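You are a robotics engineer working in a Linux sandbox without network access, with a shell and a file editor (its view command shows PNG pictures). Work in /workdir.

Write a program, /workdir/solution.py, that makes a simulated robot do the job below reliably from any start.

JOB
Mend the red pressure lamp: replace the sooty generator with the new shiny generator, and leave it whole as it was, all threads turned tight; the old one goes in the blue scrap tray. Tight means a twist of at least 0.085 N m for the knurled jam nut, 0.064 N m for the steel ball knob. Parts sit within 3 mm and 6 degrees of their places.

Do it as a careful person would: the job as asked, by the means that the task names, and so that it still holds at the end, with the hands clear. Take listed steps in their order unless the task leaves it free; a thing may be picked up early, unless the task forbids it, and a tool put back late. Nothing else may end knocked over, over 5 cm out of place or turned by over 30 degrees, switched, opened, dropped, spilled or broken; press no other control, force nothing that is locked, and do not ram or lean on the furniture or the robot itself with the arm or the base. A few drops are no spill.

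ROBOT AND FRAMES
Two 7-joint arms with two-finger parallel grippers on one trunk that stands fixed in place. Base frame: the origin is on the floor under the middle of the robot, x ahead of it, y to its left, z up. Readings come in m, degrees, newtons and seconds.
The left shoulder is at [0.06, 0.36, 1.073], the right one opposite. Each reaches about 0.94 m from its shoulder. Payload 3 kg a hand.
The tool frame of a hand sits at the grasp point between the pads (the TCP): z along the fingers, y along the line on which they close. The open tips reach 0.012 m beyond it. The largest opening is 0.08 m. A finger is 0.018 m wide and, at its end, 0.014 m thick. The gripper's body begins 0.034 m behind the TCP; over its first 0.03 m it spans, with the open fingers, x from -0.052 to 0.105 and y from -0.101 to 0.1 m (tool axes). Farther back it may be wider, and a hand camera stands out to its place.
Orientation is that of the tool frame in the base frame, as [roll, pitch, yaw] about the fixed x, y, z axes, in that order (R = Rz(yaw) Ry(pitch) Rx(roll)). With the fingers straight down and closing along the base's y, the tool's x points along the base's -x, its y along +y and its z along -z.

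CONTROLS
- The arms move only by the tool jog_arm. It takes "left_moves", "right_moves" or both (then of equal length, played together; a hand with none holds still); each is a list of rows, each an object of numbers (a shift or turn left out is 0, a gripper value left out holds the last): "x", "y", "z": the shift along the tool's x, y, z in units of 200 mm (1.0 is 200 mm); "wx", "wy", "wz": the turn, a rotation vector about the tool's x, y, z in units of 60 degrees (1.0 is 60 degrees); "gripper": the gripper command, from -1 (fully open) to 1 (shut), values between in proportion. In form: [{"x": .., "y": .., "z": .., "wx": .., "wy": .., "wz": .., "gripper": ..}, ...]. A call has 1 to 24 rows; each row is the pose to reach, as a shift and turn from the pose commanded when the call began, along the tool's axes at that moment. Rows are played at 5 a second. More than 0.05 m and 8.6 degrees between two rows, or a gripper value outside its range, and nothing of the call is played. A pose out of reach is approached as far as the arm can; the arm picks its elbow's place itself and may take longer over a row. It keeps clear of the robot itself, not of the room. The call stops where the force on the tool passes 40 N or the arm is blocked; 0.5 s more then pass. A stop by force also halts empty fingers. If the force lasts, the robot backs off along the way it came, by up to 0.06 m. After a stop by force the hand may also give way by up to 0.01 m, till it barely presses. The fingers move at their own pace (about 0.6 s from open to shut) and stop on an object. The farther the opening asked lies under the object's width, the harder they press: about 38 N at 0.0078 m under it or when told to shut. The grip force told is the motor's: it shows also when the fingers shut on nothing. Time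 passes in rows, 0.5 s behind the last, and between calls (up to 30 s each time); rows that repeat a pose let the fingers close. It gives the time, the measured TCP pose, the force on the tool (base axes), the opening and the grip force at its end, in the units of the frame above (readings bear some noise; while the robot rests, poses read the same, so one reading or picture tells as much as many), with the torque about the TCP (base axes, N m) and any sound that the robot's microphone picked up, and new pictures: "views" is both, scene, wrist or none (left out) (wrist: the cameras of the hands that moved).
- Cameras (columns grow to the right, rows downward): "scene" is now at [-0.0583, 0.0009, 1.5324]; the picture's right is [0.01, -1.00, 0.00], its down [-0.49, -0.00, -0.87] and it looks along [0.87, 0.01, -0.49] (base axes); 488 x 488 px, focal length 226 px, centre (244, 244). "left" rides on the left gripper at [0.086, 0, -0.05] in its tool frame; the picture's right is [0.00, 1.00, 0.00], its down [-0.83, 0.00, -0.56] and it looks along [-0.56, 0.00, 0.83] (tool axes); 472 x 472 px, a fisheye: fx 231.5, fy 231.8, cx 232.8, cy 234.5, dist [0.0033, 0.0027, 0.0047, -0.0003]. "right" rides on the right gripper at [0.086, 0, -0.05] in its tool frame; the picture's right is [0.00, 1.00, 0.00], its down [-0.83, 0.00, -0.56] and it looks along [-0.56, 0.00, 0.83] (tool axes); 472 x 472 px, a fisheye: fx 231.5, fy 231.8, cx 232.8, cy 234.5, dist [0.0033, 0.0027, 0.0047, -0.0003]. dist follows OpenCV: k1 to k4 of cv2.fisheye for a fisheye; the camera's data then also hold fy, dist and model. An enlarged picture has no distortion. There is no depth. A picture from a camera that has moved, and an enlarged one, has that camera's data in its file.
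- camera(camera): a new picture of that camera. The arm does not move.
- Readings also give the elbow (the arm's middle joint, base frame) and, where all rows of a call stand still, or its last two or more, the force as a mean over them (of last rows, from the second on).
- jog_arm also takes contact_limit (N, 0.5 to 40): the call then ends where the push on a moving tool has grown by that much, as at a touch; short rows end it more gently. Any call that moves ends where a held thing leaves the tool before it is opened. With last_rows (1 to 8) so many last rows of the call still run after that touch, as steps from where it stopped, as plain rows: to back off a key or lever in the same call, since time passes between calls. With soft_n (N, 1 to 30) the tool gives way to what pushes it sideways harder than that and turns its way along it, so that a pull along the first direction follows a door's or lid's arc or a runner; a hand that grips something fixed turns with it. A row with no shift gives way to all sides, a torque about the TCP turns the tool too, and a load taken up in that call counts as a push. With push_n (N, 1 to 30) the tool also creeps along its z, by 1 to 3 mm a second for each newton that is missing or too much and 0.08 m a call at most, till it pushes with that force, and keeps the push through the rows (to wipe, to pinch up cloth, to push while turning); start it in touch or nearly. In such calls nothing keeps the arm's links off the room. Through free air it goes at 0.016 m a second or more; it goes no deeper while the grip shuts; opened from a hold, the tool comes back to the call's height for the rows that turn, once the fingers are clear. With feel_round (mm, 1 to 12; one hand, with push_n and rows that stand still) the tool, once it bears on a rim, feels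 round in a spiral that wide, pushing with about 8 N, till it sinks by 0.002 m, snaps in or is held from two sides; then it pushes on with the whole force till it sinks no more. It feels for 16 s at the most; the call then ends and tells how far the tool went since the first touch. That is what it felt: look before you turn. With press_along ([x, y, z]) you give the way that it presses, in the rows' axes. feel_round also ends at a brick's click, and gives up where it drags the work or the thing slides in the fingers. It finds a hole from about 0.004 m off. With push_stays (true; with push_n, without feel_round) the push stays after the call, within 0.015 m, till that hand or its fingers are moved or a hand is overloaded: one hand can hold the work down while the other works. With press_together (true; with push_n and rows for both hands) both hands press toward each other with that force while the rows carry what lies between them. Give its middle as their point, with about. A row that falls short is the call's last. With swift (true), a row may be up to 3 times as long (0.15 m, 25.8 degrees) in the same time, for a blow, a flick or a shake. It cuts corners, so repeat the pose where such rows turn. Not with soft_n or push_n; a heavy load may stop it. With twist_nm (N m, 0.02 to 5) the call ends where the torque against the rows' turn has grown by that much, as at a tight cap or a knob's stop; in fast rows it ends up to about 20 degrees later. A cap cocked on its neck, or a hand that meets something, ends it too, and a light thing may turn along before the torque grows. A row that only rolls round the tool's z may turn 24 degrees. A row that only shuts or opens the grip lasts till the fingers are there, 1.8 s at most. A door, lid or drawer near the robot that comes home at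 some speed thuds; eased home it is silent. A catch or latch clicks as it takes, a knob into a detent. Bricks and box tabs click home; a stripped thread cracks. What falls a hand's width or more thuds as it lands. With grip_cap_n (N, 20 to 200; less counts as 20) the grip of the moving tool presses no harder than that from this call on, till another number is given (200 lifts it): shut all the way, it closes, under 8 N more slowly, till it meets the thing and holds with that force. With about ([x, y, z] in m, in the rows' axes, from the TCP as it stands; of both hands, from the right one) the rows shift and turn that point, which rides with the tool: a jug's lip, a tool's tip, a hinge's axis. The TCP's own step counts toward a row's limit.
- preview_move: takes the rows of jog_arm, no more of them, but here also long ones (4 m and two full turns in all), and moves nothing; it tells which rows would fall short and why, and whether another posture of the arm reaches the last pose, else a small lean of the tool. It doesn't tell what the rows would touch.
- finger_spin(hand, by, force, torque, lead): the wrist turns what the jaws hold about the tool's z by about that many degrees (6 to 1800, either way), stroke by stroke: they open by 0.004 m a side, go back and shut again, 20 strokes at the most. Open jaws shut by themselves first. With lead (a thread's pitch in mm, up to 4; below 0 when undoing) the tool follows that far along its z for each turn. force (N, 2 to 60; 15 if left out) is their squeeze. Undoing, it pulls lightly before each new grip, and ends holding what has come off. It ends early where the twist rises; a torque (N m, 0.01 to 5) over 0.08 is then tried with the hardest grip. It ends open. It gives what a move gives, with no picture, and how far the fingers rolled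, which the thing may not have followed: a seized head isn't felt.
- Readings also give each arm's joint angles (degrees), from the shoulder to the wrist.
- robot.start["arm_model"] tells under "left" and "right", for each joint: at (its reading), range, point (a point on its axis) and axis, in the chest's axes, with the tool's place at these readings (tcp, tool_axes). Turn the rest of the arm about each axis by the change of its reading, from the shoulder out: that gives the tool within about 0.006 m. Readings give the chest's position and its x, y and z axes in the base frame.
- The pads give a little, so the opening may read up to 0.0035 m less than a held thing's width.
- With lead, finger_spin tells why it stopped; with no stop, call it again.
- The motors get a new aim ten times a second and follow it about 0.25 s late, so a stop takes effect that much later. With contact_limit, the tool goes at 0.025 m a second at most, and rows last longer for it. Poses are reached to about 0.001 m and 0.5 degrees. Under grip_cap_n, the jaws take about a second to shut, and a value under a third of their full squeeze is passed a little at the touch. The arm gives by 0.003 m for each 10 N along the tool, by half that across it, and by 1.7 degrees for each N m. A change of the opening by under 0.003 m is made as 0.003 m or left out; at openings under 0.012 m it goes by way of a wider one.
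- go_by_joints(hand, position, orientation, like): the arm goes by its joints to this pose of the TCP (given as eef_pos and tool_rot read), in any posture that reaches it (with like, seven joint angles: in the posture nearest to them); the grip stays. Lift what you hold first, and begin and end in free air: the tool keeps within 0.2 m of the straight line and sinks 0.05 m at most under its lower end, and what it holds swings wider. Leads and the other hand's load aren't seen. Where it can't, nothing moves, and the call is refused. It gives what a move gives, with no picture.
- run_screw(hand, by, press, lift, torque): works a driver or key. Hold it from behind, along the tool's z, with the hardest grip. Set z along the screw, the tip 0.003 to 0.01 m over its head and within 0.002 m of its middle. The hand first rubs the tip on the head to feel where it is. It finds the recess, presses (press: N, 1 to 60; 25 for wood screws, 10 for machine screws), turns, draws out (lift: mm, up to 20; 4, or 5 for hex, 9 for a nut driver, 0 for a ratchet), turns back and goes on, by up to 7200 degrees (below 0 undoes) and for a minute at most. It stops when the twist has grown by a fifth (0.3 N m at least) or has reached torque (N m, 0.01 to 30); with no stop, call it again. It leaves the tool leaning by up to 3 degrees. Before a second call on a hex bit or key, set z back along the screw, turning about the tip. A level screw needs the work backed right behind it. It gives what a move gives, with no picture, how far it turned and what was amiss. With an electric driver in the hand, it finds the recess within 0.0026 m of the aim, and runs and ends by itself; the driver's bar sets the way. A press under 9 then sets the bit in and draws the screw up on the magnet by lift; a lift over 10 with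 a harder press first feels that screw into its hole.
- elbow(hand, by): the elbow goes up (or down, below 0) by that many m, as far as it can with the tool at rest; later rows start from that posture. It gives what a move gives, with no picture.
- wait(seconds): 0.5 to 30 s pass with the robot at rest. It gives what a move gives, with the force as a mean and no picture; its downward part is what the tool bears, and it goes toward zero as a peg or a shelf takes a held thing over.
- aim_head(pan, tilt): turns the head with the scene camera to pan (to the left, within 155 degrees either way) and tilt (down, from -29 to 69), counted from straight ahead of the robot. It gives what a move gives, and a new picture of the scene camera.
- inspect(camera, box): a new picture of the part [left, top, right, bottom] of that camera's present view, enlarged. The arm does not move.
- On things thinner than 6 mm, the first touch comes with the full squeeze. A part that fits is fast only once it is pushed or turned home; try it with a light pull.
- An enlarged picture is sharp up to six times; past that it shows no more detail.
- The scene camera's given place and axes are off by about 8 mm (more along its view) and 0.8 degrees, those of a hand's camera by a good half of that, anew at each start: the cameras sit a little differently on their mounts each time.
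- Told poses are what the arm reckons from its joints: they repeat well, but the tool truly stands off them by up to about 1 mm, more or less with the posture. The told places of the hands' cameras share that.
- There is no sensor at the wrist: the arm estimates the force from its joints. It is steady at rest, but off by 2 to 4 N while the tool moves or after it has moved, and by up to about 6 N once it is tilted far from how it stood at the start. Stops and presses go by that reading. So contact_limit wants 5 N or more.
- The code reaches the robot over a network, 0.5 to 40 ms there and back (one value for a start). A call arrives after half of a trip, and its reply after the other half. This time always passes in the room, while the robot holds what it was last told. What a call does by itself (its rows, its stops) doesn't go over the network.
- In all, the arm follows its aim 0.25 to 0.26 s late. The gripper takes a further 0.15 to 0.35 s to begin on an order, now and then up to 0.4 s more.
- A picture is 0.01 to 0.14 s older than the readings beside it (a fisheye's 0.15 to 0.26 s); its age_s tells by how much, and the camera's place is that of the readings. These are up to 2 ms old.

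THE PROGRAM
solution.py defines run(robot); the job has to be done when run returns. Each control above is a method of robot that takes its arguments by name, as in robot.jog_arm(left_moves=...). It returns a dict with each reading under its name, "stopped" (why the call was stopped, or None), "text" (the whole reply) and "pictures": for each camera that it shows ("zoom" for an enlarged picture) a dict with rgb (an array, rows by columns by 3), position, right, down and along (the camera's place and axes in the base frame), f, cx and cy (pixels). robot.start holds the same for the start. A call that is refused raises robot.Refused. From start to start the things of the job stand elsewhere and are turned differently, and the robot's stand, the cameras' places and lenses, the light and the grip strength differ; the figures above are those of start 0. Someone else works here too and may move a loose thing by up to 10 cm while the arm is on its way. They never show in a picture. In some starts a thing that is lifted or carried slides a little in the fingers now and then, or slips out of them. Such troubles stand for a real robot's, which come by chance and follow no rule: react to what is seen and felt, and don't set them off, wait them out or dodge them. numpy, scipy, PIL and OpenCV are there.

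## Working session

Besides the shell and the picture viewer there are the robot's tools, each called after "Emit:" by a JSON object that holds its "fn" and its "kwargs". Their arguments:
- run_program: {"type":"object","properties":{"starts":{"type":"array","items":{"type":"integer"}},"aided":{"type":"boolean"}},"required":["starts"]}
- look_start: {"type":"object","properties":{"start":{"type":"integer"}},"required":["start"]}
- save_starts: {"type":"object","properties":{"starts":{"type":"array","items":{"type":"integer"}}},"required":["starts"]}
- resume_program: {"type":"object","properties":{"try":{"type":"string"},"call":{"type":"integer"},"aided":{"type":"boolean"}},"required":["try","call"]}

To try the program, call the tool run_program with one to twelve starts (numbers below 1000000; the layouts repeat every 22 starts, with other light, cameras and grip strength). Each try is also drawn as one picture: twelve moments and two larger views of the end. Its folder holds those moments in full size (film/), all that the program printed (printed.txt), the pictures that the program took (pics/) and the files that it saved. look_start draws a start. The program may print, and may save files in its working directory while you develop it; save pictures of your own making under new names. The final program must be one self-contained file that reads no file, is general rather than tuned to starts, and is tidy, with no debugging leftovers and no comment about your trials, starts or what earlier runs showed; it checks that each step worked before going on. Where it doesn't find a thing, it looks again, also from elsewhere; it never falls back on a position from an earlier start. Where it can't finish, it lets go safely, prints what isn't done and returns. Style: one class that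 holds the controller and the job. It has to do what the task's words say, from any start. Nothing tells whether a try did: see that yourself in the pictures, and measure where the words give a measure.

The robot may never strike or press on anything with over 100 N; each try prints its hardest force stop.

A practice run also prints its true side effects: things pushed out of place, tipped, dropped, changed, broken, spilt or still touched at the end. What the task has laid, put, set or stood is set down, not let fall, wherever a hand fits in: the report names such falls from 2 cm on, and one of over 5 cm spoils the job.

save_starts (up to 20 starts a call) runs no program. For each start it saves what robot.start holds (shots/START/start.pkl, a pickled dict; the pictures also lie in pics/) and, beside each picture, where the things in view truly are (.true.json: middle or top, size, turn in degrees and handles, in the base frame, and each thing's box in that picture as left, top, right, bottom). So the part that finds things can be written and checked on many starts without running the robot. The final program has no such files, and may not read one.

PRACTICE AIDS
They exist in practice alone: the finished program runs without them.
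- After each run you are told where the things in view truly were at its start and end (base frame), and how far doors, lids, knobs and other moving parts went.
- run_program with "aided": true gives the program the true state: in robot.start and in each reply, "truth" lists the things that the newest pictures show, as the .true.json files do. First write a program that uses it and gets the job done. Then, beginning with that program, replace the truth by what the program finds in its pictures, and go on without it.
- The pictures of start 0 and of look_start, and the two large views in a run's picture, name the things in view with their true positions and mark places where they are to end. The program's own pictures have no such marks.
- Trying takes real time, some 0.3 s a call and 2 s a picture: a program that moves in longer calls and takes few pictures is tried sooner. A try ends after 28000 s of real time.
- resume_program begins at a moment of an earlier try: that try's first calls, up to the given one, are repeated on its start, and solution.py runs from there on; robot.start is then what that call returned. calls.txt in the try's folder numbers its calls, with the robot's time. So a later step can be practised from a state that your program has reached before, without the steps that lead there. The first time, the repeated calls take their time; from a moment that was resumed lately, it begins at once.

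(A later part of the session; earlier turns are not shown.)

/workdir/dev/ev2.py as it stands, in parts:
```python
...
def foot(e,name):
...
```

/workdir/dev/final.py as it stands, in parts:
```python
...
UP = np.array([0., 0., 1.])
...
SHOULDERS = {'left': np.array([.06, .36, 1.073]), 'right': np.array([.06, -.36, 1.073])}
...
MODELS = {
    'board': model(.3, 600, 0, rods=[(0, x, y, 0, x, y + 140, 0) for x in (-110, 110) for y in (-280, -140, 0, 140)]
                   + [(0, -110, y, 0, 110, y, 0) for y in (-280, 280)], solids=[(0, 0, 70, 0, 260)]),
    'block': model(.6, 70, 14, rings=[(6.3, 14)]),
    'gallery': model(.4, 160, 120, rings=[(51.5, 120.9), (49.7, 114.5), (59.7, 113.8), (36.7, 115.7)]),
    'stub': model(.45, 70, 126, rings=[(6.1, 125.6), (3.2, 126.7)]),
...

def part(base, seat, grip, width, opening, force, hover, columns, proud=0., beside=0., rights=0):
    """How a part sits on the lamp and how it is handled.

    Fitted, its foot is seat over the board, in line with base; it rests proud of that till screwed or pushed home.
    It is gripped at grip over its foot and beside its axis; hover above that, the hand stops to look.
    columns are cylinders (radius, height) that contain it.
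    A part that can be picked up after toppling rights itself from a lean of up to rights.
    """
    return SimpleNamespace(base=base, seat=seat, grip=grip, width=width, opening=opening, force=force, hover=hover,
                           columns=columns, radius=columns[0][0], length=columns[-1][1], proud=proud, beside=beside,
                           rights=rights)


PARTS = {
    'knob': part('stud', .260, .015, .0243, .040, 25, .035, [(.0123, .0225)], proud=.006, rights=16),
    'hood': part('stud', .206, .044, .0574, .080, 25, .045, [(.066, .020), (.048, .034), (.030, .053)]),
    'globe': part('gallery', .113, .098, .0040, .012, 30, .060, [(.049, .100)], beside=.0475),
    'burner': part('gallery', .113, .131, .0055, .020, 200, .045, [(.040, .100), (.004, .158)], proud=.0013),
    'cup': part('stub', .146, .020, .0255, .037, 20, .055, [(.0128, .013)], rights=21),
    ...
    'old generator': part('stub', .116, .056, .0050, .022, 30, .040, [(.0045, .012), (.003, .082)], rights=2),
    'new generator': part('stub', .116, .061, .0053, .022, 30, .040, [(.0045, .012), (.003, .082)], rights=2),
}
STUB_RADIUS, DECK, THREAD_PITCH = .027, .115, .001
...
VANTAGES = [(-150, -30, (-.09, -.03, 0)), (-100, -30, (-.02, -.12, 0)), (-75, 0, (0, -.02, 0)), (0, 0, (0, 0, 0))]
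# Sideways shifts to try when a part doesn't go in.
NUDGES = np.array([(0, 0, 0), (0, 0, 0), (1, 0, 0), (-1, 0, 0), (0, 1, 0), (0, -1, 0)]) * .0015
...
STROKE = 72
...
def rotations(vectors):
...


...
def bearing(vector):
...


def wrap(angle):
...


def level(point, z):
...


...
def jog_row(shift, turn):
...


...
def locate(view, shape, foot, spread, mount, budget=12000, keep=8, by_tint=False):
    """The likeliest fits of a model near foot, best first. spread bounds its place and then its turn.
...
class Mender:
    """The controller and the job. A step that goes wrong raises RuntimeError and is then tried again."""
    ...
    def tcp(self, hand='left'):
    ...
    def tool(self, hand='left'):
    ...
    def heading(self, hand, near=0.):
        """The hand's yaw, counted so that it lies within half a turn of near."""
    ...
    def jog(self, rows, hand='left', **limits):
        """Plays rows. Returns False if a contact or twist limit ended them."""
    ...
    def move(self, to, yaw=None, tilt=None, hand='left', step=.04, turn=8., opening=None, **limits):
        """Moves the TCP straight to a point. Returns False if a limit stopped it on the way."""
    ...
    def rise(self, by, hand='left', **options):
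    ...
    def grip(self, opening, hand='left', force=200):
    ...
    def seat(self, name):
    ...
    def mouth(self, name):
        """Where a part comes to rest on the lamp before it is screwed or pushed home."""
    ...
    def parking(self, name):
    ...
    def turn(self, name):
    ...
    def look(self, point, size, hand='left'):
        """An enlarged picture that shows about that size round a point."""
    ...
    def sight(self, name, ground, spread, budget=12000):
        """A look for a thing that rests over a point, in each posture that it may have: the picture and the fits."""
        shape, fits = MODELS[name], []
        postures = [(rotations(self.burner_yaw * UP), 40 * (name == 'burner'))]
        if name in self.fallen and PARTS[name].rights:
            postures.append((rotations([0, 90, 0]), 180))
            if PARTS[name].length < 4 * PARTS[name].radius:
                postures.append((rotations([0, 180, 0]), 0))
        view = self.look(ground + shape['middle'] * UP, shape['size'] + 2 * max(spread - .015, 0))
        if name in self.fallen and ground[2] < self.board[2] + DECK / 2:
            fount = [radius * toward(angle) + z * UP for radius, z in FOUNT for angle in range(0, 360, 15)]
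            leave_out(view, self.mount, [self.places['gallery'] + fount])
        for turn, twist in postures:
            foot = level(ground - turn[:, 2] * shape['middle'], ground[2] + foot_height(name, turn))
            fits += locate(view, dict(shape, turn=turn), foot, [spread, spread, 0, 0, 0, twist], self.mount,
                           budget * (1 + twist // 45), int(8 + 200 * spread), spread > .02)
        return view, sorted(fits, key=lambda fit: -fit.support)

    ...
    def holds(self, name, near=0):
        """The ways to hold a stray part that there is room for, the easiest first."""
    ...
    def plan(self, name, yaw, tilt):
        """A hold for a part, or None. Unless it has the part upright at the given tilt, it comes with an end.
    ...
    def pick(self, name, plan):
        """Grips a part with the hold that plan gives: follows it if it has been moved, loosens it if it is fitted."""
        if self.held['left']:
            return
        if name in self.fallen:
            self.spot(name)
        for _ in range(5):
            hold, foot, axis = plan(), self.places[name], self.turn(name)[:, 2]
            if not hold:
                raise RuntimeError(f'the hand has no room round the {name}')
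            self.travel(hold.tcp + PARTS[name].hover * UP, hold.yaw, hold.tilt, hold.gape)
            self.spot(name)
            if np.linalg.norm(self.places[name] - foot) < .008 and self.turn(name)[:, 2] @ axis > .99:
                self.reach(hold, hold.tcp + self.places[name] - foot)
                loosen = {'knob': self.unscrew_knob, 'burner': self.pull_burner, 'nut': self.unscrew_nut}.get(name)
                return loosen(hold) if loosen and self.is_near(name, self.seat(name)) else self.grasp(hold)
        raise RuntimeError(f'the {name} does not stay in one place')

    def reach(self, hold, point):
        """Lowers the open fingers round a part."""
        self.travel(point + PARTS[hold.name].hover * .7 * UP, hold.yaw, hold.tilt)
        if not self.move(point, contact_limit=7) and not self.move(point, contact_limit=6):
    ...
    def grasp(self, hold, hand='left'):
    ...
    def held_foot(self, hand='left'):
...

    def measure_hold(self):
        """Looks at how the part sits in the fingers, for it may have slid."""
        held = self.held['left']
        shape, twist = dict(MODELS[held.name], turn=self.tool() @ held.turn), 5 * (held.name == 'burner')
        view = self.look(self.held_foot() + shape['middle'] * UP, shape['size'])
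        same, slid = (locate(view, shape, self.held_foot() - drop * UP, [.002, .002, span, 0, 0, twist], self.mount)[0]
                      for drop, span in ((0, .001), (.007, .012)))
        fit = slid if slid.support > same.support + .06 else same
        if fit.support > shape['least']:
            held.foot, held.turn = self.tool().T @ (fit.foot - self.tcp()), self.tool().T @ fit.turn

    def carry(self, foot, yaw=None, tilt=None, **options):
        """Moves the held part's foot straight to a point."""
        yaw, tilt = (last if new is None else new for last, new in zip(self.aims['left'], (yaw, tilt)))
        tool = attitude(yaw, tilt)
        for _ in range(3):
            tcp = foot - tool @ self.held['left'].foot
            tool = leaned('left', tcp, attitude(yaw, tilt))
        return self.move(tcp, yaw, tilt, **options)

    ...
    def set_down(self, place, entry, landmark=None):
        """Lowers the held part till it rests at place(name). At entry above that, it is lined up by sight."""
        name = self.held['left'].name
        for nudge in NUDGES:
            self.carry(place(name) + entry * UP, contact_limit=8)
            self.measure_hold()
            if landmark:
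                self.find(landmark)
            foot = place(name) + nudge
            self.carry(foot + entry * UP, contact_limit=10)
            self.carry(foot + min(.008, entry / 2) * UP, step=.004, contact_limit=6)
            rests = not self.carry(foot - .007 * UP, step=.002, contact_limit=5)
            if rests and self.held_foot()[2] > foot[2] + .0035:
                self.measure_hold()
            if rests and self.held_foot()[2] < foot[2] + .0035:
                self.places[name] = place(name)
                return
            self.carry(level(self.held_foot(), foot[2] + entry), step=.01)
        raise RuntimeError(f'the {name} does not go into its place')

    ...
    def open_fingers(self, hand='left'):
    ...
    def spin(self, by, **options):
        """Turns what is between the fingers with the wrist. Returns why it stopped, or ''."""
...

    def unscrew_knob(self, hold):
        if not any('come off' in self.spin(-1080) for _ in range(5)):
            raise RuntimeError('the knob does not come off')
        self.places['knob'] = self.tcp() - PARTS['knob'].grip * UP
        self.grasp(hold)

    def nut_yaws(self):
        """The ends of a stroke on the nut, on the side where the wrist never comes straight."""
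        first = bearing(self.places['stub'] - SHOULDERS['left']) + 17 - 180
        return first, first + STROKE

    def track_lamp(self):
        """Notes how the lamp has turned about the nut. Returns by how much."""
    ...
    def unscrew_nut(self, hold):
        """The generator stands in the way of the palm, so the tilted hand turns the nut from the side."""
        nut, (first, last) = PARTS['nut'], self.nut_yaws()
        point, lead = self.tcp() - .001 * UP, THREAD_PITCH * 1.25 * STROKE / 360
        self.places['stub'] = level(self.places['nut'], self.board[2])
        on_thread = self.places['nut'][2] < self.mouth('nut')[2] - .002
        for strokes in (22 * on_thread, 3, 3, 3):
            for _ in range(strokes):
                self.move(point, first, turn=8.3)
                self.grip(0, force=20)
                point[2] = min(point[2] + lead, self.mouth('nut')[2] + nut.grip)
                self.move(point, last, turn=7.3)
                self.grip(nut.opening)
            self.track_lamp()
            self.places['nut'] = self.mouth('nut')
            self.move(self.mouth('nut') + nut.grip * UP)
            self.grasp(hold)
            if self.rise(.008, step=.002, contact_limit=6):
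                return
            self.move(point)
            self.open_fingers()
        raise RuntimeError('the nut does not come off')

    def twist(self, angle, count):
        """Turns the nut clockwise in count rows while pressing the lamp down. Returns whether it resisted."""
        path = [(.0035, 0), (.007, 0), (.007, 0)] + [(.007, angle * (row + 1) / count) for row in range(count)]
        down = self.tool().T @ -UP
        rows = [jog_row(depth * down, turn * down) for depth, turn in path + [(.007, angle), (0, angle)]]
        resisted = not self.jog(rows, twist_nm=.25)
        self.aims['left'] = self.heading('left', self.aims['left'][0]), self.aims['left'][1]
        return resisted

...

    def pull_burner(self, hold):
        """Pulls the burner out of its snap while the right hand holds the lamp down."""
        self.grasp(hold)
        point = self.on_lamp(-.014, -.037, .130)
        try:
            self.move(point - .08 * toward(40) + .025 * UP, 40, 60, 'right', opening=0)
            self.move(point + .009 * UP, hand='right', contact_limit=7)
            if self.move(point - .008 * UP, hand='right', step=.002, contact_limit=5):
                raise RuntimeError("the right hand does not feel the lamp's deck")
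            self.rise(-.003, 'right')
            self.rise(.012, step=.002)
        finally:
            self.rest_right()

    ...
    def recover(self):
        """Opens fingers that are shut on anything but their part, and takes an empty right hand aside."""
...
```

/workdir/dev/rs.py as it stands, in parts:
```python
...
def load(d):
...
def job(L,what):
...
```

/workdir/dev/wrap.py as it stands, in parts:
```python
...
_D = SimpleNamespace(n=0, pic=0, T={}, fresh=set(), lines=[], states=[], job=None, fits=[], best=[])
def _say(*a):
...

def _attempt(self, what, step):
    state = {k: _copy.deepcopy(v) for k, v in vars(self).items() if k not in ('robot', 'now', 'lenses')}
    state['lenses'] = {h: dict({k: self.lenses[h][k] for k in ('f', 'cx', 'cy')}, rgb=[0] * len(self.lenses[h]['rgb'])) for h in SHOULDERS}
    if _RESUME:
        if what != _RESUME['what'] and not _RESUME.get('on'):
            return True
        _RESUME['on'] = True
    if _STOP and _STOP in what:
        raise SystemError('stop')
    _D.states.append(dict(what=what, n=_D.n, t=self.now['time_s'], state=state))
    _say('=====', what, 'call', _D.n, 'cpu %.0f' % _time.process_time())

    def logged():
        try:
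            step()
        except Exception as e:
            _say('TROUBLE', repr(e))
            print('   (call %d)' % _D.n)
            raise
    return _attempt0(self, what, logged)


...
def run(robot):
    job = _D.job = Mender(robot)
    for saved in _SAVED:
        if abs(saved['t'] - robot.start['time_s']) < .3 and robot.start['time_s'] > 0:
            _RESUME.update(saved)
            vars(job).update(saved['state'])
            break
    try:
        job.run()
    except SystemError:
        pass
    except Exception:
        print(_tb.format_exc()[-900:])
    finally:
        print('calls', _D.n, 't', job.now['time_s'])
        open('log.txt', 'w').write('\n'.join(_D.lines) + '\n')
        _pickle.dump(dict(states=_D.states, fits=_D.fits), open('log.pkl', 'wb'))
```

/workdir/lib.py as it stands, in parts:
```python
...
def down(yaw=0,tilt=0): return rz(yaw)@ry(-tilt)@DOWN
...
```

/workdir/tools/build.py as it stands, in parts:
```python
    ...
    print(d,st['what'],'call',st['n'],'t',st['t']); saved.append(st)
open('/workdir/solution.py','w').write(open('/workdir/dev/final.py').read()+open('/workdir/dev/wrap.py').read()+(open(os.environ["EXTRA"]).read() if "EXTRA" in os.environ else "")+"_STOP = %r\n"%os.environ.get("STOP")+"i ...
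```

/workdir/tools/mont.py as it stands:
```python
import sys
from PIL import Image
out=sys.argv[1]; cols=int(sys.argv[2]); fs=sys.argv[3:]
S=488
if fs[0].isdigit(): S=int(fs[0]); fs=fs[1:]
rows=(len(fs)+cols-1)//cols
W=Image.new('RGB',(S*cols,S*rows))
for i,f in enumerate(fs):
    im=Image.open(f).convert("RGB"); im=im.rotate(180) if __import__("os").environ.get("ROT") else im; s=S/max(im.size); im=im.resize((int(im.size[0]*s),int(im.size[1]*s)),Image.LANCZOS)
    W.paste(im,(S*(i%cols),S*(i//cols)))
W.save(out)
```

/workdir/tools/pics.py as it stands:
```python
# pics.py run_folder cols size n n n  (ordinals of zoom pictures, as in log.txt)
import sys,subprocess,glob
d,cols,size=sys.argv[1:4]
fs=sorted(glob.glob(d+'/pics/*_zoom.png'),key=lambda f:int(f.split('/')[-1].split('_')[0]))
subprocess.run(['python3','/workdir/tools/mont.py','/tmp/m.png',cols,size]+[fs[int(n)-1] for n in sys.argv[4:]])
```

```bash
cd /workdir && python3 - <<'E'
p='dev/final.py'; s=open(p).read()
def rep(a,b):
    global s
    assert s.count(a)==1,(s.count(a),a)
    s=s.replace(a,b)
rep("""proud=0., beside=0., rights=0):""","""proud=0., beside=0., rights=0, doubt=1.):""")
rep("""    A part that can be picked up after toppling rights itself from a lean of up to rights.
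""","""    A part that can be picked up after toppling rights itself from a lean of up to rights.
    It counts as tipped in the fingers if that makes its picture's support better by doubt.
""")
rep("""                           rights=rights)""","""                           rights=rights, doubt=doubt)""")
rep("""(.048, .034), (.030, .053)]),""","""(.048, .034), (.030, .053)], doubt=.05),""")
rep("""beside=.0475),""","""beside=.0475, doubt=.04),""")
rep("""proud=.0013),""","""proud=.0013, doubt=.16),""")
rep("""    'new generator': part('stub', .116, .061, .0053, .022, 30, .040, [(.0045, .012), (.003, .082)], rights=2),""",
"""    'new generator': part('stub', .116, .061, .0053, .022, 30, .040, [(.0045, .012), (.003, .082)], rights=2,
                          doubt=.035),""")
a=s.index("    def measure_hold(self):"); b=s.index("    def carry(self")
s=s[:a]+'''    def measure_hold(self):
        """Looks at how the part sits in the fingers, for it may have slid or tipped, and aims to hold it upright."""
        held, yaw = self.held['left'], self.aims['left'][0]
        part, shape, twist = PARTS[held.name], MODELS[held.name], 5 * (held.name == 'burner')
        view = self.look(self.held_foot() + shape['middle'] * UP, shape['size'])
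        shape = dict(shape, turn=self.tool() @ held.turn, yaw=yaw, middle=part.grip)
        same, slid, tipped = (locate(view, shape, self.held_foot() - drop * UP, [.002, .002, span, 0, tip, twist],
                                     self.mount)[0] for drop, span, tip in SLIDES)
        fit = slid if slid.support > same.support + .06 else same
        if tipped.support > max(same.support, slid.support) + part.doubt and not held.end:
            fit = tipped
        if fit.support > shape['least']:
            held.foot, held.turn = self.tool().T @ (fit.foot - self.tcp()), self.tool().T @ fit.turn
            if fit is tipped:
                self.aims['left'] = yaw, bearing((-held.turn[2, 2], -held.turn[0, 2]))

'''+s[b:]
rep("""# Sideways shifts to try""","""# How a held part may have moved in the fingers: by how much it has sunk, give or take how much, and its tipping.
SLIDES = [(0, .001, 0), (.007, .012, 0), (.005, .01, 8)]
# Sideways shifts to try""")
rep("""        if name in self.fallen and PARTS[name].rights:
""","""        if name in self.fallen and PARTS[name].rights and np.linalg.norm(ground - self.mouth(name)) > .007:
""")
a=s.index("    def unscrew_knob(self, hold):"); b=s.index("    def nut_yaws(self):")
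s=s[:a]+'''    def is_on_thread(self, name):
        return self.places[name][2] < self.mouth(name)[2] - .002

    def comes_free(self, hold):
        """Grips a part that has been unscrewed and tries it with a light pull. Lets go if it is still caught."""
        point = self.tcp()
        self.grasp(hold)
        if self.rise(.008, step=.002, contact_limit=6):
            return True
        self.move(point)
        self.open_fingers()
        return False

    def unscrew_knob(self, hold):
        loose = not self.is_on_thread('knob')
        for _ in range(6):
            if loose or 'come off' in self.spin(-1080):
                self.places['knob'] = level(self.places['knob'], self.tcp()[2] - PARTS['knob'].grip)
                if self.comes_free(hold):
                    return
            loose = False
        raise RuntimeError('the knob does not come off')

'''+s[b:]
rep("""        on_thread = self.places['nut'][2] < self.mouth('nut')[2] - .002
        for strokes in (22 * on_thread, 3, 3, 3):""","""        for strokes in (22 * self.is_on_thread('nut'), 3, 3, 3):""")
rep("""            self.grasp(hold)
            if self.rise(.008, step=.002, contact_limit=6):
                return
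            self.move(point)
            self.open_fingers()
        raise RuntimeError('the nut does not come off')""","""            if self.comes_free(hold):
                return
        raise RuntimeError('the nut does not come off')""")
a=s.index("    def twist(self, angle, count):"); b=s.index("    def pull_burner(self, hold):")
s=s[:a]+'''    def twist(self, angle, within):
        """Turns the nut clockwise while pressing the lamp down. Returns whether it resisted within some angle."""
        path = [(.0035, 0), (.007, 0), (.007, 0)] + [(.007, turn) for turn in np.linspace(0, angle, 9)[1:]]
        down, (yaw, tilt) = self.tool().T @ -UP, self.aims['left']
        rows = [jog_row(depth * down, turn * down) for depth, turn in path + [(.007, angle), (0, angle)]]
        resisted = not self.jog(rows, twist_nm=.25)
        self.aims['left'] = self.heading('left', yaw), tilt
        return resisted and yaw - self.aims['left'][0] < within

    def twists_tight(self):
        """Twists the nut on. It is tight if it resists and then twice more at once, or if it takes the lamp along."""
        return self.twist(STROKE / 3, STROKE) and self.twist(12, 8) and self.twist(12, 8) or self.track_lamp() > 12

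    def screw_nut(self):
        """Runs the nut most of the way down with quick strokes, and the rest with twists that feel for its end."""
        nut, (first, last) = PARTS['nut'], self.nut_yaws()
        point, lead = self.mouth('nut') + (nut.grip - .001) * UP, THREAD_PITCH * 1.25 * STROKE / 360
        self.places['nut'] = self.seat('nut')
        for _ in range(16):
            self.move(point, last, turn=8.3)
            self.grip(0, force=20)
            point -= lead * UP
            self.move(point - .0007 * UP, first, turn=7.3)
            self.grip(nut.opening)
        self.track_lamp()
        for _ in range(14):
            self.move(level(point, self.seat('nut')[2] + nut.grip), last, turn=8.3)
            self.grip(0)
            tight = any(self.twists_tight() for _ in range(3))
            self.grip(nut.opening)
            if tight:
                return
        raise RuntimeError('the nut does not tighten')

'''+s[b:]
open(p,'w').write(s)
E
awk 'length>120' dev/final.py; OMP_NUM_THREADS=1 python3 dev/mock.py 3 && OMP_NUM_THREADS=1 timeout 500 python3 dev/faults.py | grep -c mended
```

```text
The lamp is mended.
3 [0.705 0.01  0.832] calls 607 looks 86 t 796
    ('take off the knob', 'left') {'lamp': 2, 'hood': 8}
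    ('take off the hood', 'left') {'hood': 8, 'card': -37, 'held-old generator': 8}
    ('see how the lamp is turned', 'left') {'card': -37}
    ('take off the globe', 'left') {'card': -7, 'burner': -13, 'held-lamp': -10, 'held-hood': 3, 'held-cup': -35, 'held-nut': -29, 'held-old generator': -25}
    ('pull the burner', 'left') {'held-lamp': -11, 'held-cup': -26, 'held-nut': -23, 'held-old generator': -16}
    ('pull the burner', 'right') {'lamp': -7, 'burner': -20, 'cup': 9, 'nut': 11}
    ('take off the cup', 'left') {'lamp': 4, 'held-lamp': -4}
    ('unscrew the jam nut', 'left') {'lamp': 3, 'old generator': 8, 'cup': 9, 'held-lamp': -4}
    ('scrap the sooty generator', 'right') {'old generator': -2}
    ('fit the new generator', 'left') {'held-lamp': -3}
    ('tighten the jam nut', 'left') {'lamp': -17, 'cup': 10, 'new generator': 8, 'held-lamp': -4}
    ('fit the cup', 'left') {'lamp': 4, 'held-lamp': -4}
    ('fit the burner', 'left') {'held-lamp': -12, 'held-cup': -26, 'held-nut': -23, 'held-new generator': -16}
    ('fit the globe', 'left') {'card': -7, 'burner': -9, 'held-lamp': -14, 'held-hood': 3, 'held-cup': -35, 'held-nut': -32, 'held-new generator': -25}
    ('fit the hood', 'left') {'card': -37, 'held-new generator': 8}
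    ('tighten the knob', 'left') {'lamp': 2, 'hood': 8}
19
```

```bash
cd /workdir && python3 - <<'E'
p='dev/wrap.py'; s=open(p).read()
s=s.replace("""def _attempt(self, what, step):
    state = {k: _copy.deepcopy(v) for k, v in vars(self).items() if k not in ('robot', 'now', 'lenses')}
    state['lenses'] = {h: dict({k: self.lenses[h][k] for k in ('f', 'cx', 'cy')}, rgb=[0] * len(self.lenses[h]['rgb'])) for h in SHOULDERS}
""","""def _save(self, what, tag):
    state = {k: _copy.deepcopy(v) for k, v in vars(self).items() if k not in ('robot', 'now', 'lenses')}
    state['lenses'] = {h: dict({k: self.lenses[h][k] for k in ('f', 'cx', 'cy')}, rgb=[0] * len(self.lenses[h]['rgb'])) for h in SHOULDERS}
    _D.what = what
    _D.states.append(dict(what=what, tag=tag, n=_D.n, t=self.now['time_s'], state=state))


_lift0 = Mender.lift


def _lift(self, height):
    _save(self, _D.what, 'lift')
    _lift0(self, height)


Mender.lift = _lift


def _attempt(self, what, step):
""")
s=s.replace("""    _D.states.append(dict(what=what, n=_D.n, t=self.now['time_s'], state=state))
    _say('=====""","""    _save(self, what, 'start')
    _say('=====""")
s=s.replace("""            print('   (call %d)' % _D.n)
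            raise
""","""            print('   (call %d)' % _D.n)
            _save(self, what, 'trouble')
            raise
""")
s=s.replace("""            vars(job).update(saved['state'])
            break
""","""            vars(job).update(saved['state'])
            _D.n = saved['n']
            exec(_PATCH)
            if saved.get('tag') == 'trouble':
                job.recover()
            break
""")
open(p,'w').write(s)
open('tools/build.py','w').write('''# build.py [run_folder:step-substring[:tag[:index]] ...]  -> solution.py with logging (and resume states)
import sys,pickle,base64,os
saved=[]; E=os.environ
for a in sys.argv[1:]:
    d,w,tag,i=(a.split(':')+['start','0'][len(a.split(':'))-2:])[:4]
    st=[s for s in pickle.load(open(d+'/log.pkl','rb'))['states'] if w in s['what'] and s.get('tag','start')==tag][int(i)]
    if 'AT' in E:
        st['n']=int(E['AT']); st['t']=float(next(l for l in open(d+'/calls.txt') if l.split()[0]==E['AT']).split()[1]); st['tag']='trouble'
    print(d,st['what'],'call',st['n'],'t',st['t']); saved.append(st)
open('/workdir/solution.py','w').write(open('/workdir/dev/final.py').read()+open('/workdir/dev/wrap.py').read()+(open(E["EXTRA"]).read() if "EXTRA" in E else "")+"_STOP = %r\\n_PATCH = %r\\n"%(E.get("STOP"),E.get("PATCH",""))+"import base64 as _b\\n_SAVED = _pickle.loads(_b.b64decode(%r))\\n"%base64.b64encode(pickle.dumps(saved)))
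''')
E
sed -i 's/_D.states and _D.states\[-1\]\[.what.\] == _D.drop\[0\]/_D.states and _D.what == _D.drop[0]/' dev/drops.py
AT=46 STOP="take off the hood" PATCH="job.places['knob']=job.mouth('knob'); job.fallen['knob']=np.eye(3); job.aims['left']=(89,0)" python3 tools/build.py "runs/043_start0:take off the knob"
```

```text
runs/043_start0 take off the knob call 46 t 242.7
```

Emit:
{"fn": "resume_program", "kwargs": {"try": "043_start0", "call": 46, "aided": true}}

```text
start 0: the program ran to its end; ended at 283 s after 28 calls; force stops 0; side effects: none; picture: runs/044_start0/film.png
truly, at the start (base frame, m): shiny generator middle [0.695, 0.025, 0.877], turned -90.0 degrees; preheater cup middle [0.728, 0.16, 0.984], turned -90.0 degrees; dusty glass globe middle [0.755, 0.16, 0.995], turned -90.0 degrees; red enamel hood middle [0.755, 0.16, 1.064], turned -90.0 degrees; knurled jam nut middle [0.728, 0.16, 0.963], turned -90.0 degrees; tarnished burner middle [0.742, 0.16, 1.024], turned -90.0 degrees; steel ball knob middle [0.755, 0.16, 1.103], turned -90.0 degrees; scrap top [0.81, -0.045, 0.836], turned -90.0 degrees
truly, at the end (base frame, m): shiny generator middle [0.695, 0.025, 0.877], turned -90.0 degrees; preheater cup middle [0.729, 0.16, 0.984], turned -90.0 degrees; dusty glass globe middle [0.755, 0.16, 0.995], turned -90.0 degrees; red enamel hood middle [0.754, 0.16, 1.064], turned -90.0 degrees; knurled jam nut middle [0.728, 0.16, 0.963], turned -90.0 degrees; tarnished burner middle [0.742, 0.16, 1.024], turned -90.0 degrees; steel ball knob middle [0.667, 0.265, 0.843], turned -77.0 degrees; scrap top [0.81, -0.045, 0.836], turned -90.0 degrees; red lamp fount middle [0.755, 0.16, 0.896], turned -90.0 degrees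; repair board middle [0.755, 0.16, 0.833], turned -90.0 degrees; filler cap middle [0.963, 0.197, 0.968], turned -90.0 degrees; blue scrap tray middle [0.81, -0.045, 0.843], turned -90.0 degrees; pressure lantern middle [1.04, 0.2, 1.052], turned -90.0 degrees; plywood work stand middle [1.05, 0.181, 0.852], turned -84.0 degrees; looped generator tube middle [1.03, 0.196, 1.069], turned -90.0 degrees; hard foam pad middle [1.08, 0.422, 0.84], turned -90.0 degrees
truly, parts that move: fuel valve wheel turns from 0 (shut) to 180 (open) degrees: 0 at the start, 0 to 0 on the way, 0 at the end; lantern bail turns from 0 (shut) to 160 (open) degrees: -0 at the start, -0 to -0 on the way, -0 at the end; generator jam nut turns from 0 (shut) to 1440 (open) degrees: 0 at the start, 0 to 0 on the way, 0 at the end; right mantle holder turns from 0 (shut) to 8 (open) degrees: -0 at the start, -0 to -0 on the way, -0 at the end; left mantle holder turns from 0 (shut) to 8 (open) degrees: 0 at the start, 0 to 0 on the way, 0 at the end
calls 74 t 282.7
```

```bash
cd /workdir; sed 's/ q \[.*\] / /' runs/044_start0/log.txt | cut -c1-150 | head -24
```

```text
47 244.1 jog_ l 1 {'grip_cap_n': 200} [0.0, 0.3, 301.3] 89 F [-2, 3, -1] op 11.0 0 
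===== take off the knob call 47 cpu 0
   see 49 pic 1 knob  [0.0, 0.1, 266.0] sup 0.63  moved [0.0, 0.1, 0.0]  err [-0.0, 0.1, -0.4] true yaw 88.0 tilt 0
50 245.9 jog_ l 1  [0.6, 0.7, 324.3] 89 F [0, 2, 0] op 11.0 0 
51 248.9 jog_ l 12  [0.4, 0.3, 329.1] 0 F [1, 0, 1] op 40.0 0 
52 249.6 jog_ l 1  [-0.8, -0.5, 316.5] 0 F [-2, 0, 1] op 40.0 0 
   see 54 pic 2 knob  [0.6, 0.5, 266.0] sup 0.62  moved [0.6, 0.4, 0.0]  err [0.6, 0.5, -0.4] true yaw 88.0 tilt 0
55 251.4 jog_ l 1  [0.7, 1.5, 305.6] 0 F [0, 0, -1] op 40.0 0 
56 252.9 jog_ l 1 {'contact_limit': 7} [0.7, 0.2, 281.0] 0 F [-1, 2, -1] op 40.0 0 
57 253.6 jog_ l 1  [0.7, 0.2, 281.1] 0 F [-2, 2, -1] op 40.0 0 
58 255.2 jog_ l 1 {'grip_cap_n': 25} [0.7, 0.1, 281.1] 0 F [-1, 2, 0] op 24.4 22 
59 256.7 jog_ l 5 {'contact_limit': 6} [0.5, 0.4, 288.9] 0 F [-1, 2, -2] op 24.4 22 
60 258.0 jog_ l 4 {'contact_limit': 12} [0.7, 0.5, 305.8] 0 F [0, 2, -2] op 24.4 22 
61 258.7 jog_ l 1  [0.7, 0.5, 305.9] 0 F [0, 2, -3] op 24.4 22 
   see 63 pic 3 knob held [0.3, 1.4, 290.7] sup 0.40  moved [-0.3, 0.5, -0.2]  err [0.3, 0.4, 0.4] true yaw 88.0 tilt 0
   see 63 pic 3 knob held [0.8, 2.1, 290.3] sup 0.40  moved [0.2, 1.2, 6.3]  err [0.8, 1.1, -0.1] true yaw 88.0 tilt 0
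   see 63 pic 3 knob held [0.4, 2.1, 290.1] sup 0.42  moved [-0.3, 1.2, 4.1]  err [0.3, 1.1, -0.3] true yaw 88.0 tilt 0
64 262.6 jog_ l 10  [-89.4, 104.0, 306.0] -75 F [0, 1, 0] op 24.4 21 
65 273.7 jog_ l 7 {'contact_limit': 8} [-89.9, 105.1, 40.8] -76 F [-1, 2, -1] op 24.4 22 
   see 67 pic 4 knob held [-90.0, 105.7, 25.7] sup 0.48  moved [-0.9, -0.1, 0.0]  err [-0.1, -0.3, -0.6] true yaw 12.0 tilt 0
   see 67 pic 4 knob held [-90.0, 105.7, 25.8] sup 0.48  moved [-0.8, -0.1, 7.1]  err [0.0, -0.3, -0.5] true yaw 12.0 tilt 0
   see 67 pic 4 knob held [-89.9, 105.7, 25.8] sup 0.47  moved [-0.8, -0.1, 5.1]  err [0.0, -0.3, -0.6] true yaw 12.0 tilt 0
68 275.9 jog_ l 1 {'contact_limit': 10} [-88.1, 104.0, 40.0] -75 F [-2, 2, -2] op 24.4 22 
69 277.5 jog_ l 5 {'contact_limit': 6} [-88.0, 104.9, 23.6] -75 F [-1, 1, 0] op 24.4 22 
```

```bash
cd /workdir && python3 - <<'E'
p='dev/final.py'; s=open(p).read()
a="""            self.carry(level(self.held_foot(), foot[2] + entry), step=.01)
"""
b="""            self.carry(level(self.held_foot(), max(foot[2] + entry, self.held_foot()[2] + .005)), step=.01)
"""
assert s.count(a)==1
open(p,'w').write(s.replace(a,b))
E
awk '/DROP/,0' runs/043_start11/log.txt | grep "see\|TROUBLE" | awk '{ if ($0 ~ /TROUBLE/) print; else {for(i=1;i<=NF;i++) if ($i=="sup" && $(i+1)>0.44) print}}' | cut -c1-200 | head -30; echo;  awk '/DROP/,0' runs/043_start16/log.txt | grep "see\|TROUBLE" | awk '{ if ($0 ~ /TROUBLE/) print; else {for(i=1;i<=NF;i++) if ($i=="sup" && $(i+1)>0.44) print}}' | cut -c1-200 | head -30; cat dev/rooms.py
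```

```text
TROUBLE RuntimeError('the nut slipped out of the fingers')
   see 292 pic 42 nut  [-54.5, -118.0, 10.4] sup 0.46 lean 90 az -90 moved [-34.2, 102.0, 0.0]  err [-50.3, -77.8, -102.8] true yaw 102.0 tilt 81
   see 293 pic 43 nut  [-6.3, -48.2, 10.4] sup 0.51 lean 90 az -142 moved [13.7, -48.2, 0.0]  err [-2.1, -8.0, -102.8] true yaw 102.0 tilt 81
   see 293 pic 43 nut  [-58.8, 123.9, 30.0] sup 0.51 lean 180 az 0 moved [-58.8, 123.9, 0.0]  err [-54.7, 164.1, -83.2] true yaw 102.0 tilt 81
   see 294 pic 44 nut  [77.9, 168.6, 0.0] sup 0.50  moved [77.7, -51.4, 0.0]  err [82.1, 208.8, -113.2] true yaw 102.0 tilt 81
   see 294 pic 44 nut  [7.7, 172.5, 10.4] sup 0.53 lean 90 az 162 moved [27.4, -47.5, 0.0]  err [11.9, 212.7, -102.8] true yaw 102.0 tilt 81
   see 294 pic 44 nut  [-75.6, 185.4, 30.0] sup 0.62 lean 180 az 0 moved [-75.8, -34.6, 0.0]  err [-71.4, 225.6, -83.2] true yaw 102.0 tilt 81
   see 295 pic 45 nut  [75.4, 216.6, 10.4] sup 0.45 lean 90 az -179 moved [45.2, 8.4, 0.0]  err [79.6, 256.8, -102.8] true yaw 102.0 tilt 81
   see 296 pic 46 nut  [44.7, 216.2, 10.4] sup 0.47 lean 90 az 1 moved [1.6, -1.1, 0.0]  err [48.9, 256.4, -102.8] true yaw 102.0 tilt 81
   see 298 pic 48 nut  [-6.7, -1.6, 115.0] sup 0.47  moved [-6.0, -5.3, 0.0]  err [-2.5, 38.6, 1.8] true yaw 102.0 tilt 81
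   see 298 pic 48 nut  [-52.2, 4.1, 125.4] sup 0.54 lean 90 az 1 moved [-31.4, 0.4, 0.0]  err [-48.0, 44.3, 12.2] true yaw 102.0 tilt 81
   see 298 pic 48 nut  [-4.1, -1.3, 145.0] sup 0.57 lean 180 az 0 moved [-3.4, -5.0, 0.0]  err [0.0, 38.9, 31.8] true yaw 102.0 tilt 81
   see 299 pic 49 nut  [-3.4, -53.6, 125.4] sup 0.52 lean 90 az 101 moved [21.7, -19.9, 0.0]  err [0.8, -13.4, 12.2] true yaw 102.0 tilt 81
   see 300 pic 50 nut  [-3.4, -53.7, 125.4] sup 0.53 lean 90 az 101 moved [27.1, -23.0, 0.0]  err [0.8, -13.5, 12.2] true yaw 102.0 tilt 81
   see 301 pic 51 nut  [-3.4, -53.7, 125.4] sup 0.50 lean 90 az 101 moved [20.8, -12.5, 0.0]  err [0.8, -13.5, 12.2] true yaw 102.0 tilt 81
   see 306 pic 53 nut  [-55.0, -149.4, 10.4] sup 0.55 lean 90 az 90 moved [-34.7, 70.6, 0.0]  err [-50.8, -109.2, -102.8] true yaw 102.0 tilt 81
   see 307 pic 54 nut  [19.2, -56.2, 0.0] sup 0.58  moved [19.2, -56.2, 0.0]  err [23.4, -16.0, -113.2] true yaw 102.0 tilt 81
   see 307 pic 54 nut  [13.3, -37.5, 10.4] sup 0.76 lean 90 az -70 moved [33.3, -37.5, 0.0]  err [17.4, 2.7, -102.8] true yaw 102.0 tilt 81
   see 307 pic 54 nut  [17.7, -56.7, 30.0] sup 0.61 lean 180 az 0 moved [17.7, -56.7, 0.0]  err [21.9, -16.5, -83.2] true yaw 102.0 tilt 81
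   see 308 pic 55 nut  [13.3, 218.2, 10.4] sup 0.59 lean 90 az 173 moved [33.1, -1.8, 0.0]  err [17.5, 258.4, -102.8] true yaw 102.0 tilt 81
   see 309 pic 56 nut  [35.1, 234.6, 10.4] sup 0.51 lean 90 az -0 moved [1.1, -0.1, 0.0]  err [39.3, 274.8, -102.8] true yaw 102.0 tilt 81
   see 310 pic 57 nut  [18.7, 236.1, 10.4] sup 0.48 lean 90 az -7 moved [-4.4, 10.3, 0.0]  err [22.8, 276.3, -102.8] true yaw 102.0 tilt 81
   see 311 pic 58 nut  [18.6, 235.4, 10.4] sup 0.45 lean 90 az -6 moved [-4.4, 9.9, 0.0]  err [22.7, 275.6, -102.8] true yaw 102.0 tilt 81
   see 312 pic 59 nut  [-49.1, -13.1, 125.4] sup 0.51 lean 90 az 19 moved [-28.4, -16.9, 0.0]  err [-44.9, 27.0, 12.2] true yaw 102.0 tilt 81
   see 312 pic 59 nut  [-3.9, -5.0, 145.0] sup 0.49 lean 180 az 0 moved [-3.1, -8.7, 0.0]  err [0.3, 35.2, 31.8] true yaw 102.0 tilt 81
   see 313 pic 60 nut  [19.5, -45.6, 125.4] sup 0.49 lean 90 az 121 moved [37.1, -12.5, 0.0]  err [23.7, -5.4, 12.2] true yaw 102.0 tilt 81
   see 320 pic 64 nut  [23.4, -101.7, 10.4] sup 0.58 lean 90 az -171 moved [43.7, 118.3, 0.0]  err [27.6, -61.5, -102.8] true yaw 102.0 tilt 81
   see 321 pic 65 nut  [23.4, -102.0, 10.4] sup 0.62 lean 90 az -171 moved [39.8, 2.6, 0.0]  err [27.6, -61.8, -102.8] true yaw 102.0 tilt 81
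   see 321 pic 65 nut  [9.0, -97.0, 30.0] sup 0.47 lean 180 az 0 moved [5.4, 7.6, 0.0]  err [13.2, -56.8, -83.2] true yaw 102.0 tilt 81
   see 322 pic 66 nut  [23.4, -101.9, 10.4] sup 0.61 lean 90 az -171 moved [39.8, 2.9, 0.0]  err [27.6, -61.7, -102.8] true yaw 102.0 tilt 81

TROUBLE RuntimeError('the old generator slipped out of the fingers')
   see 314 pic 44 old generator  [-56.3, -136.0, 0.0] sup 0.45  moved [-56.1, 84.0, 0.0]  err [-24.4, -44.9, 4.7] true yaw -36.0 tilt 92
   see 314 pic 44 old generator  [-66.6, -67.8, 4.5] sup 0.77 lean 90 az -36 moved [-21.3, 152.2, 0.0]  err [-34.6, 23.3, 9.2] true yaw -36.0 tilt 92
   see 315 pic 45 old generator  [-66.0, -68.6, 4.5] sup 0.59 lean 90 az -35 moved [9.0, 25.4, 0.0]  err [-34.0, 22.5, 9.2] true yaw -36.0 tilt 92
   see 316 pic 46 old generator  [-66.0, -68.6, 4.5] sup 0.59 lean 90 az -35 moved [8.1, 26.1, 0.0]  err [-34.0, 22.5, 9.2] true yaw -36.0 tilt 92
   see 318 pic 48 old generator  [-66.3, -68.0, 4.5] sup 0.47 lean 90 az -35 moved [-21.3, -68.0, 0.0]  err [-34.3, 23.1, 9.2] true yaw -36.0 tilt 92
   see 319 pic 49 old generator  [-66.0, -68.6, 4.5] sup 0.59 lean 90 az -35 moved [8.7, 25.5, 0.0]  err [-34.0, 22.5, 9.2] true yaw -36.0 tilt 92
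   see 320 pic 50 old generator  [-66.1, -68.4, 4.5] sup 0.58 lean 90 az -35 moved [14.4, 21.5, 0.0]  err [-34.1, 22.7, 9.2] true yaw -36.0 tilt 92
   see 342 pic 61 old generator  [12.3, -122.7, 4.5] sup 0.62 lean 90 az 146 moved [86.6, -28.0, 0.0]  err [44.3, -31.6, 9.2] true yaw -36.0 tilt 92
TROUBLE RuntimeError('the hand has no room round the old generator')
   see 343 pic 62 old generator  [12.5, -122.6, 4.5] sup 0.63 lean 90 az 146 moved [82.3, -25.4, 0.0]  err [44.5, -31.5, 9.2] true yaw -36.0 tilt 92
   see 354 pic 64 old generator  [12.5, -122.5, 4.5] sup 0.60 lean 90 az 146 moved [82.2, -25.1, 0.0]  err [44.5, -31.4, 9.2] true yaw -36.0 tilt 92
TROUBLE RuntimeError('the hand has no room round the old generator')
   see 355 pic 65 old generator  [12.4, -122.6, 4.5] sup 0.60 lean 90 az 146 moved [82.1, -25.4, 0.0]  err [44.4, -31.4, 9.2] true yaw -36.0 tilt 92
   see 366 pic 67 old generator  [13.5, -123.7, 4.5] sup 0.59 lean 90 az 145 moved [83.2, -26.5, 0.0]  err [45.5, -32.6, 9.2] true yaw -36.0 tilt 92
TROUBLE RuntimeError('the hand has no room round the old generator')
import sys; sys.path.insert(0,'dev')
from mock import *
import copy
def state(n,step):
    m=Mock(n); install(m); j=F.Mender(m); m.job=j; at=j.attempt
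    class S(Exception): pass
    def attempt(what,st):
        if what==step: raise S()
        m.step=what; return at(what,st)
    j.attempt=attempt
    try: j.run()
    except S: return m,j
def chart(n,step,name,yaw,tilt,ln,az=0,z=0):
    m,j=state(n,step); rows=[]
    for x in np.arange(.09,-.1,-.03):
        r=''
        for y in np.arange(.255,-.26,-.03):
            Q=rotations(az*UP)@rotations([0,ln,0]); c=j.on_board(x,y,z)
            if F.gap(c[None]+.002*UP,j.tubes(name))<PARTS[name].radius: r+='#'; continue
            j.fallen[name]=Q; j.places[name]=level(c-Q[:,2]*PARTS[name].length/2,c[2]+F.foot_height(name,Q))
            try:
                h,e=j.plan(name,yaw,tilt); r+='0' if e is None else '1' if apart(e[0],j.parking(name))<.001 else '2'
            except RuntimeError: r+='.'
        rows.append(r)
    return rows
if __name__=='__main__':
    import io,contextlib,time
    n=int(sys.argv[1])
    for step,name,yaw,tilt in eval(sys.argv[2]):
        t=time.time()
        cs=[chart(n,step,name,yaw,tilt,*p) for p in eval(sys.argv[3])]
        print(step,name,round(time.time()-t))
        for r in zip(*cs): print('   '.join(r))
```

```bash
cd /workdir && OMP_NUM_THREADS=1 python3 dev/rs.py; cat > /tmp/p18.py <<'E'
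import sys; sys.path.insert(0,'/workdir/dev')
from rs import *
def show(j,name,mid,az,yaw,tilt,z=0):
    Q=rotations(az*UP)@rotations([0,90,0]); j.fallen[name]=Q
    j.places[name]=level(j.board+[*mid,0]-Q[:,2]*PARTS[name].length/2,j.board[2]+z+PARTS[name].radius)
    t=time.time(); hs=j.holds(name); h=j.plan(name,yaw,tilt)
    print(name,mid,az,'holds',len(hs),h and (round(h.yaw),h.tilt,round(h.width*1000),np.round((h.end[0]-j.board)*1000),round(h.end[1]),h.end[2]),'%.1fs'%(time.time()-t))
L,fs=load('runs/041_start18'); j=job(L,'tighten the jam'); print(j.board,j.board_yaw)
show(j,'nut',(-.025,-.115),56,-120,-45)
L,fs=load('runs/043_start11'); j=job(L,'unscrew the jam'); print(j.board,j.board_yaw); j.places['cup']=j.parking('cup')
show(j,'nut',(-.004,-.04),101,-120,-45,.115)
E
OMP_NUM_THREADS=1 python3 /tmp/p18.py; python3 tools/pics.py runs/043_start11 3 330 49 54 60 64 65 66
```

```text
50 cpu 1.2 [([-24, -116, 10], 90, 56, 0.57), ([-30, -124, 10], 90, -124, 0.55), ([-24, -131, 10], 90, -1, 0.44), ([-24, -110, 10], 180, 0, 0.41)]
55 cpu 1.0 [([-24, -116, 10], 90, 56, 0.64), ([-30, -124, 10], 90, -124, 0.63), ([-22, -110, 20], 0, 0, 0.42), ([-34, -120, 10], 90, -130, 0.41)]
60 cpu 0.8 [([-24, -116, 10], 90, 56, 0.64), ([-30, -125, 10], 90, -123, 0.58), ([-26, -126, 10], 90, -109, 0.49), ([-22, -105, 10], 180, 0, 0.44)]
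69 cpu 1.1 [([-25, -117, 10], 90, 57, 0.57), ([-30, -122, 10], 90, -136, 0.38), ([-27, -126, 10], 90, -113, 0.37), ([-35, -121, 10], 90, -132, 0.35)]
51 cpu 1.3 [([-24, -116, 10], 90, 56, 0.5), ([-31, -123, 10], 90, -125, 0.44), ([-28, -123, 10], 90, -123, 0.36), ([-16, -120, 10], 90, -34, 0.34), ([-25, -116, 10], 90, 43, 0.3)]
56 cpu 1.4 [([-24, -116, 10], 90, 56, 0.55), ([-30, -123, 10], 90, -129, 0.4), ([-17, -122, 10], 90, -34, 0.37), ([-20, -119, 10], 90, 57, 0.36), ([-25, -116, 10], 90, 146, 0.33)]
61 cpu 1.1 [([-24, -116, 10], 90, 57, 0.59), ([-32, -122, 10], 90, -124, 0.36), ([-23, -114, 10], 90, 57, 0.35), ([-29, -123, 10], 90, -120, 0.35), ([-23, -117, 10], 90, 67, 0.34)]
71 cpu 0.8 [([-25, -118, 10], 90, 56, 0.55), ([-27, -115, 10], 90, 54, 0.37), ([-29, -124, 10], 90, -124, 0.36), ([-33, -120, 10], 90, -130, 0.35), ([-22, -119, 10], 90, 61, 0.34)]
[0.75501849 0.10975356 0.83184514] 0.33669556913898974
nut (-0.025, -0.115) 56 holds 9 (56, 25, 20, array([ -64., -229.,   10.]), -128, 25) 2.9s
[0.7551726  0.16019233 0.83183116] -0.0656700631381156
nut (-0.004, -0.04) 101 holds 1 None 0.8s
```

View /tmp/m.png

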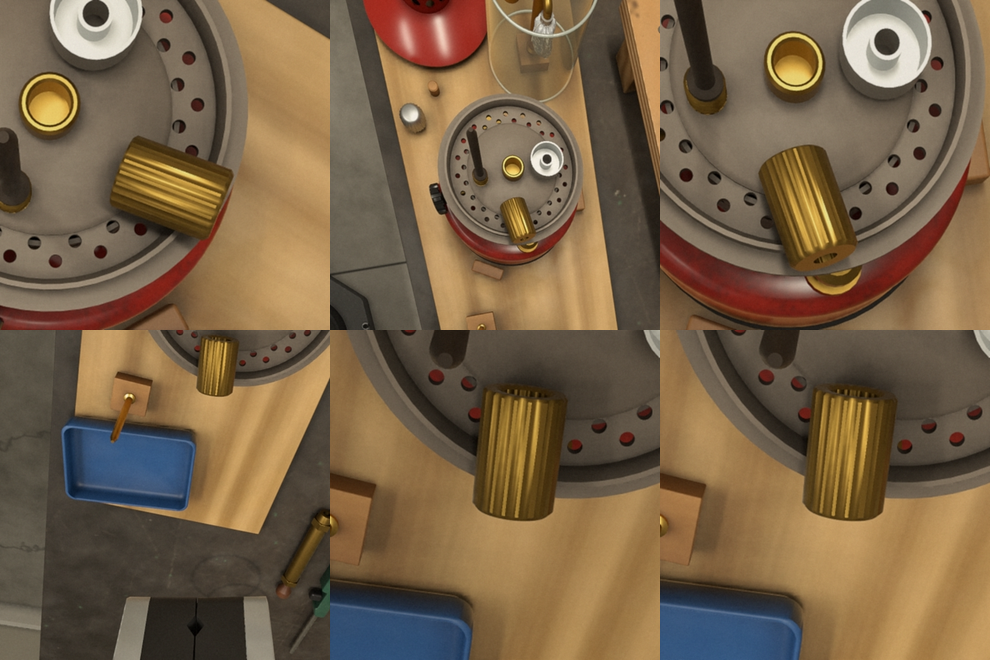

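```bash
cd /workdir && python3 tools/build.py && tail -c 300 solution.py && python3 -c "import solution"
```

```text
lly:
        print('calls', _D.n, 't', job.now['time_s'])
        open('log.txt', 'w').write('\n'.join(_D.lines) + '\n')
        _pickle.dump(dict(states=_D.states, fits=_D.fits), open('log.pkl', 'wb'))


_STOP = None
_PATCH = ''
import base64 as _b
_SAVED = _pickle.loads(_b.b64decode(b'gARdlC4='))
```

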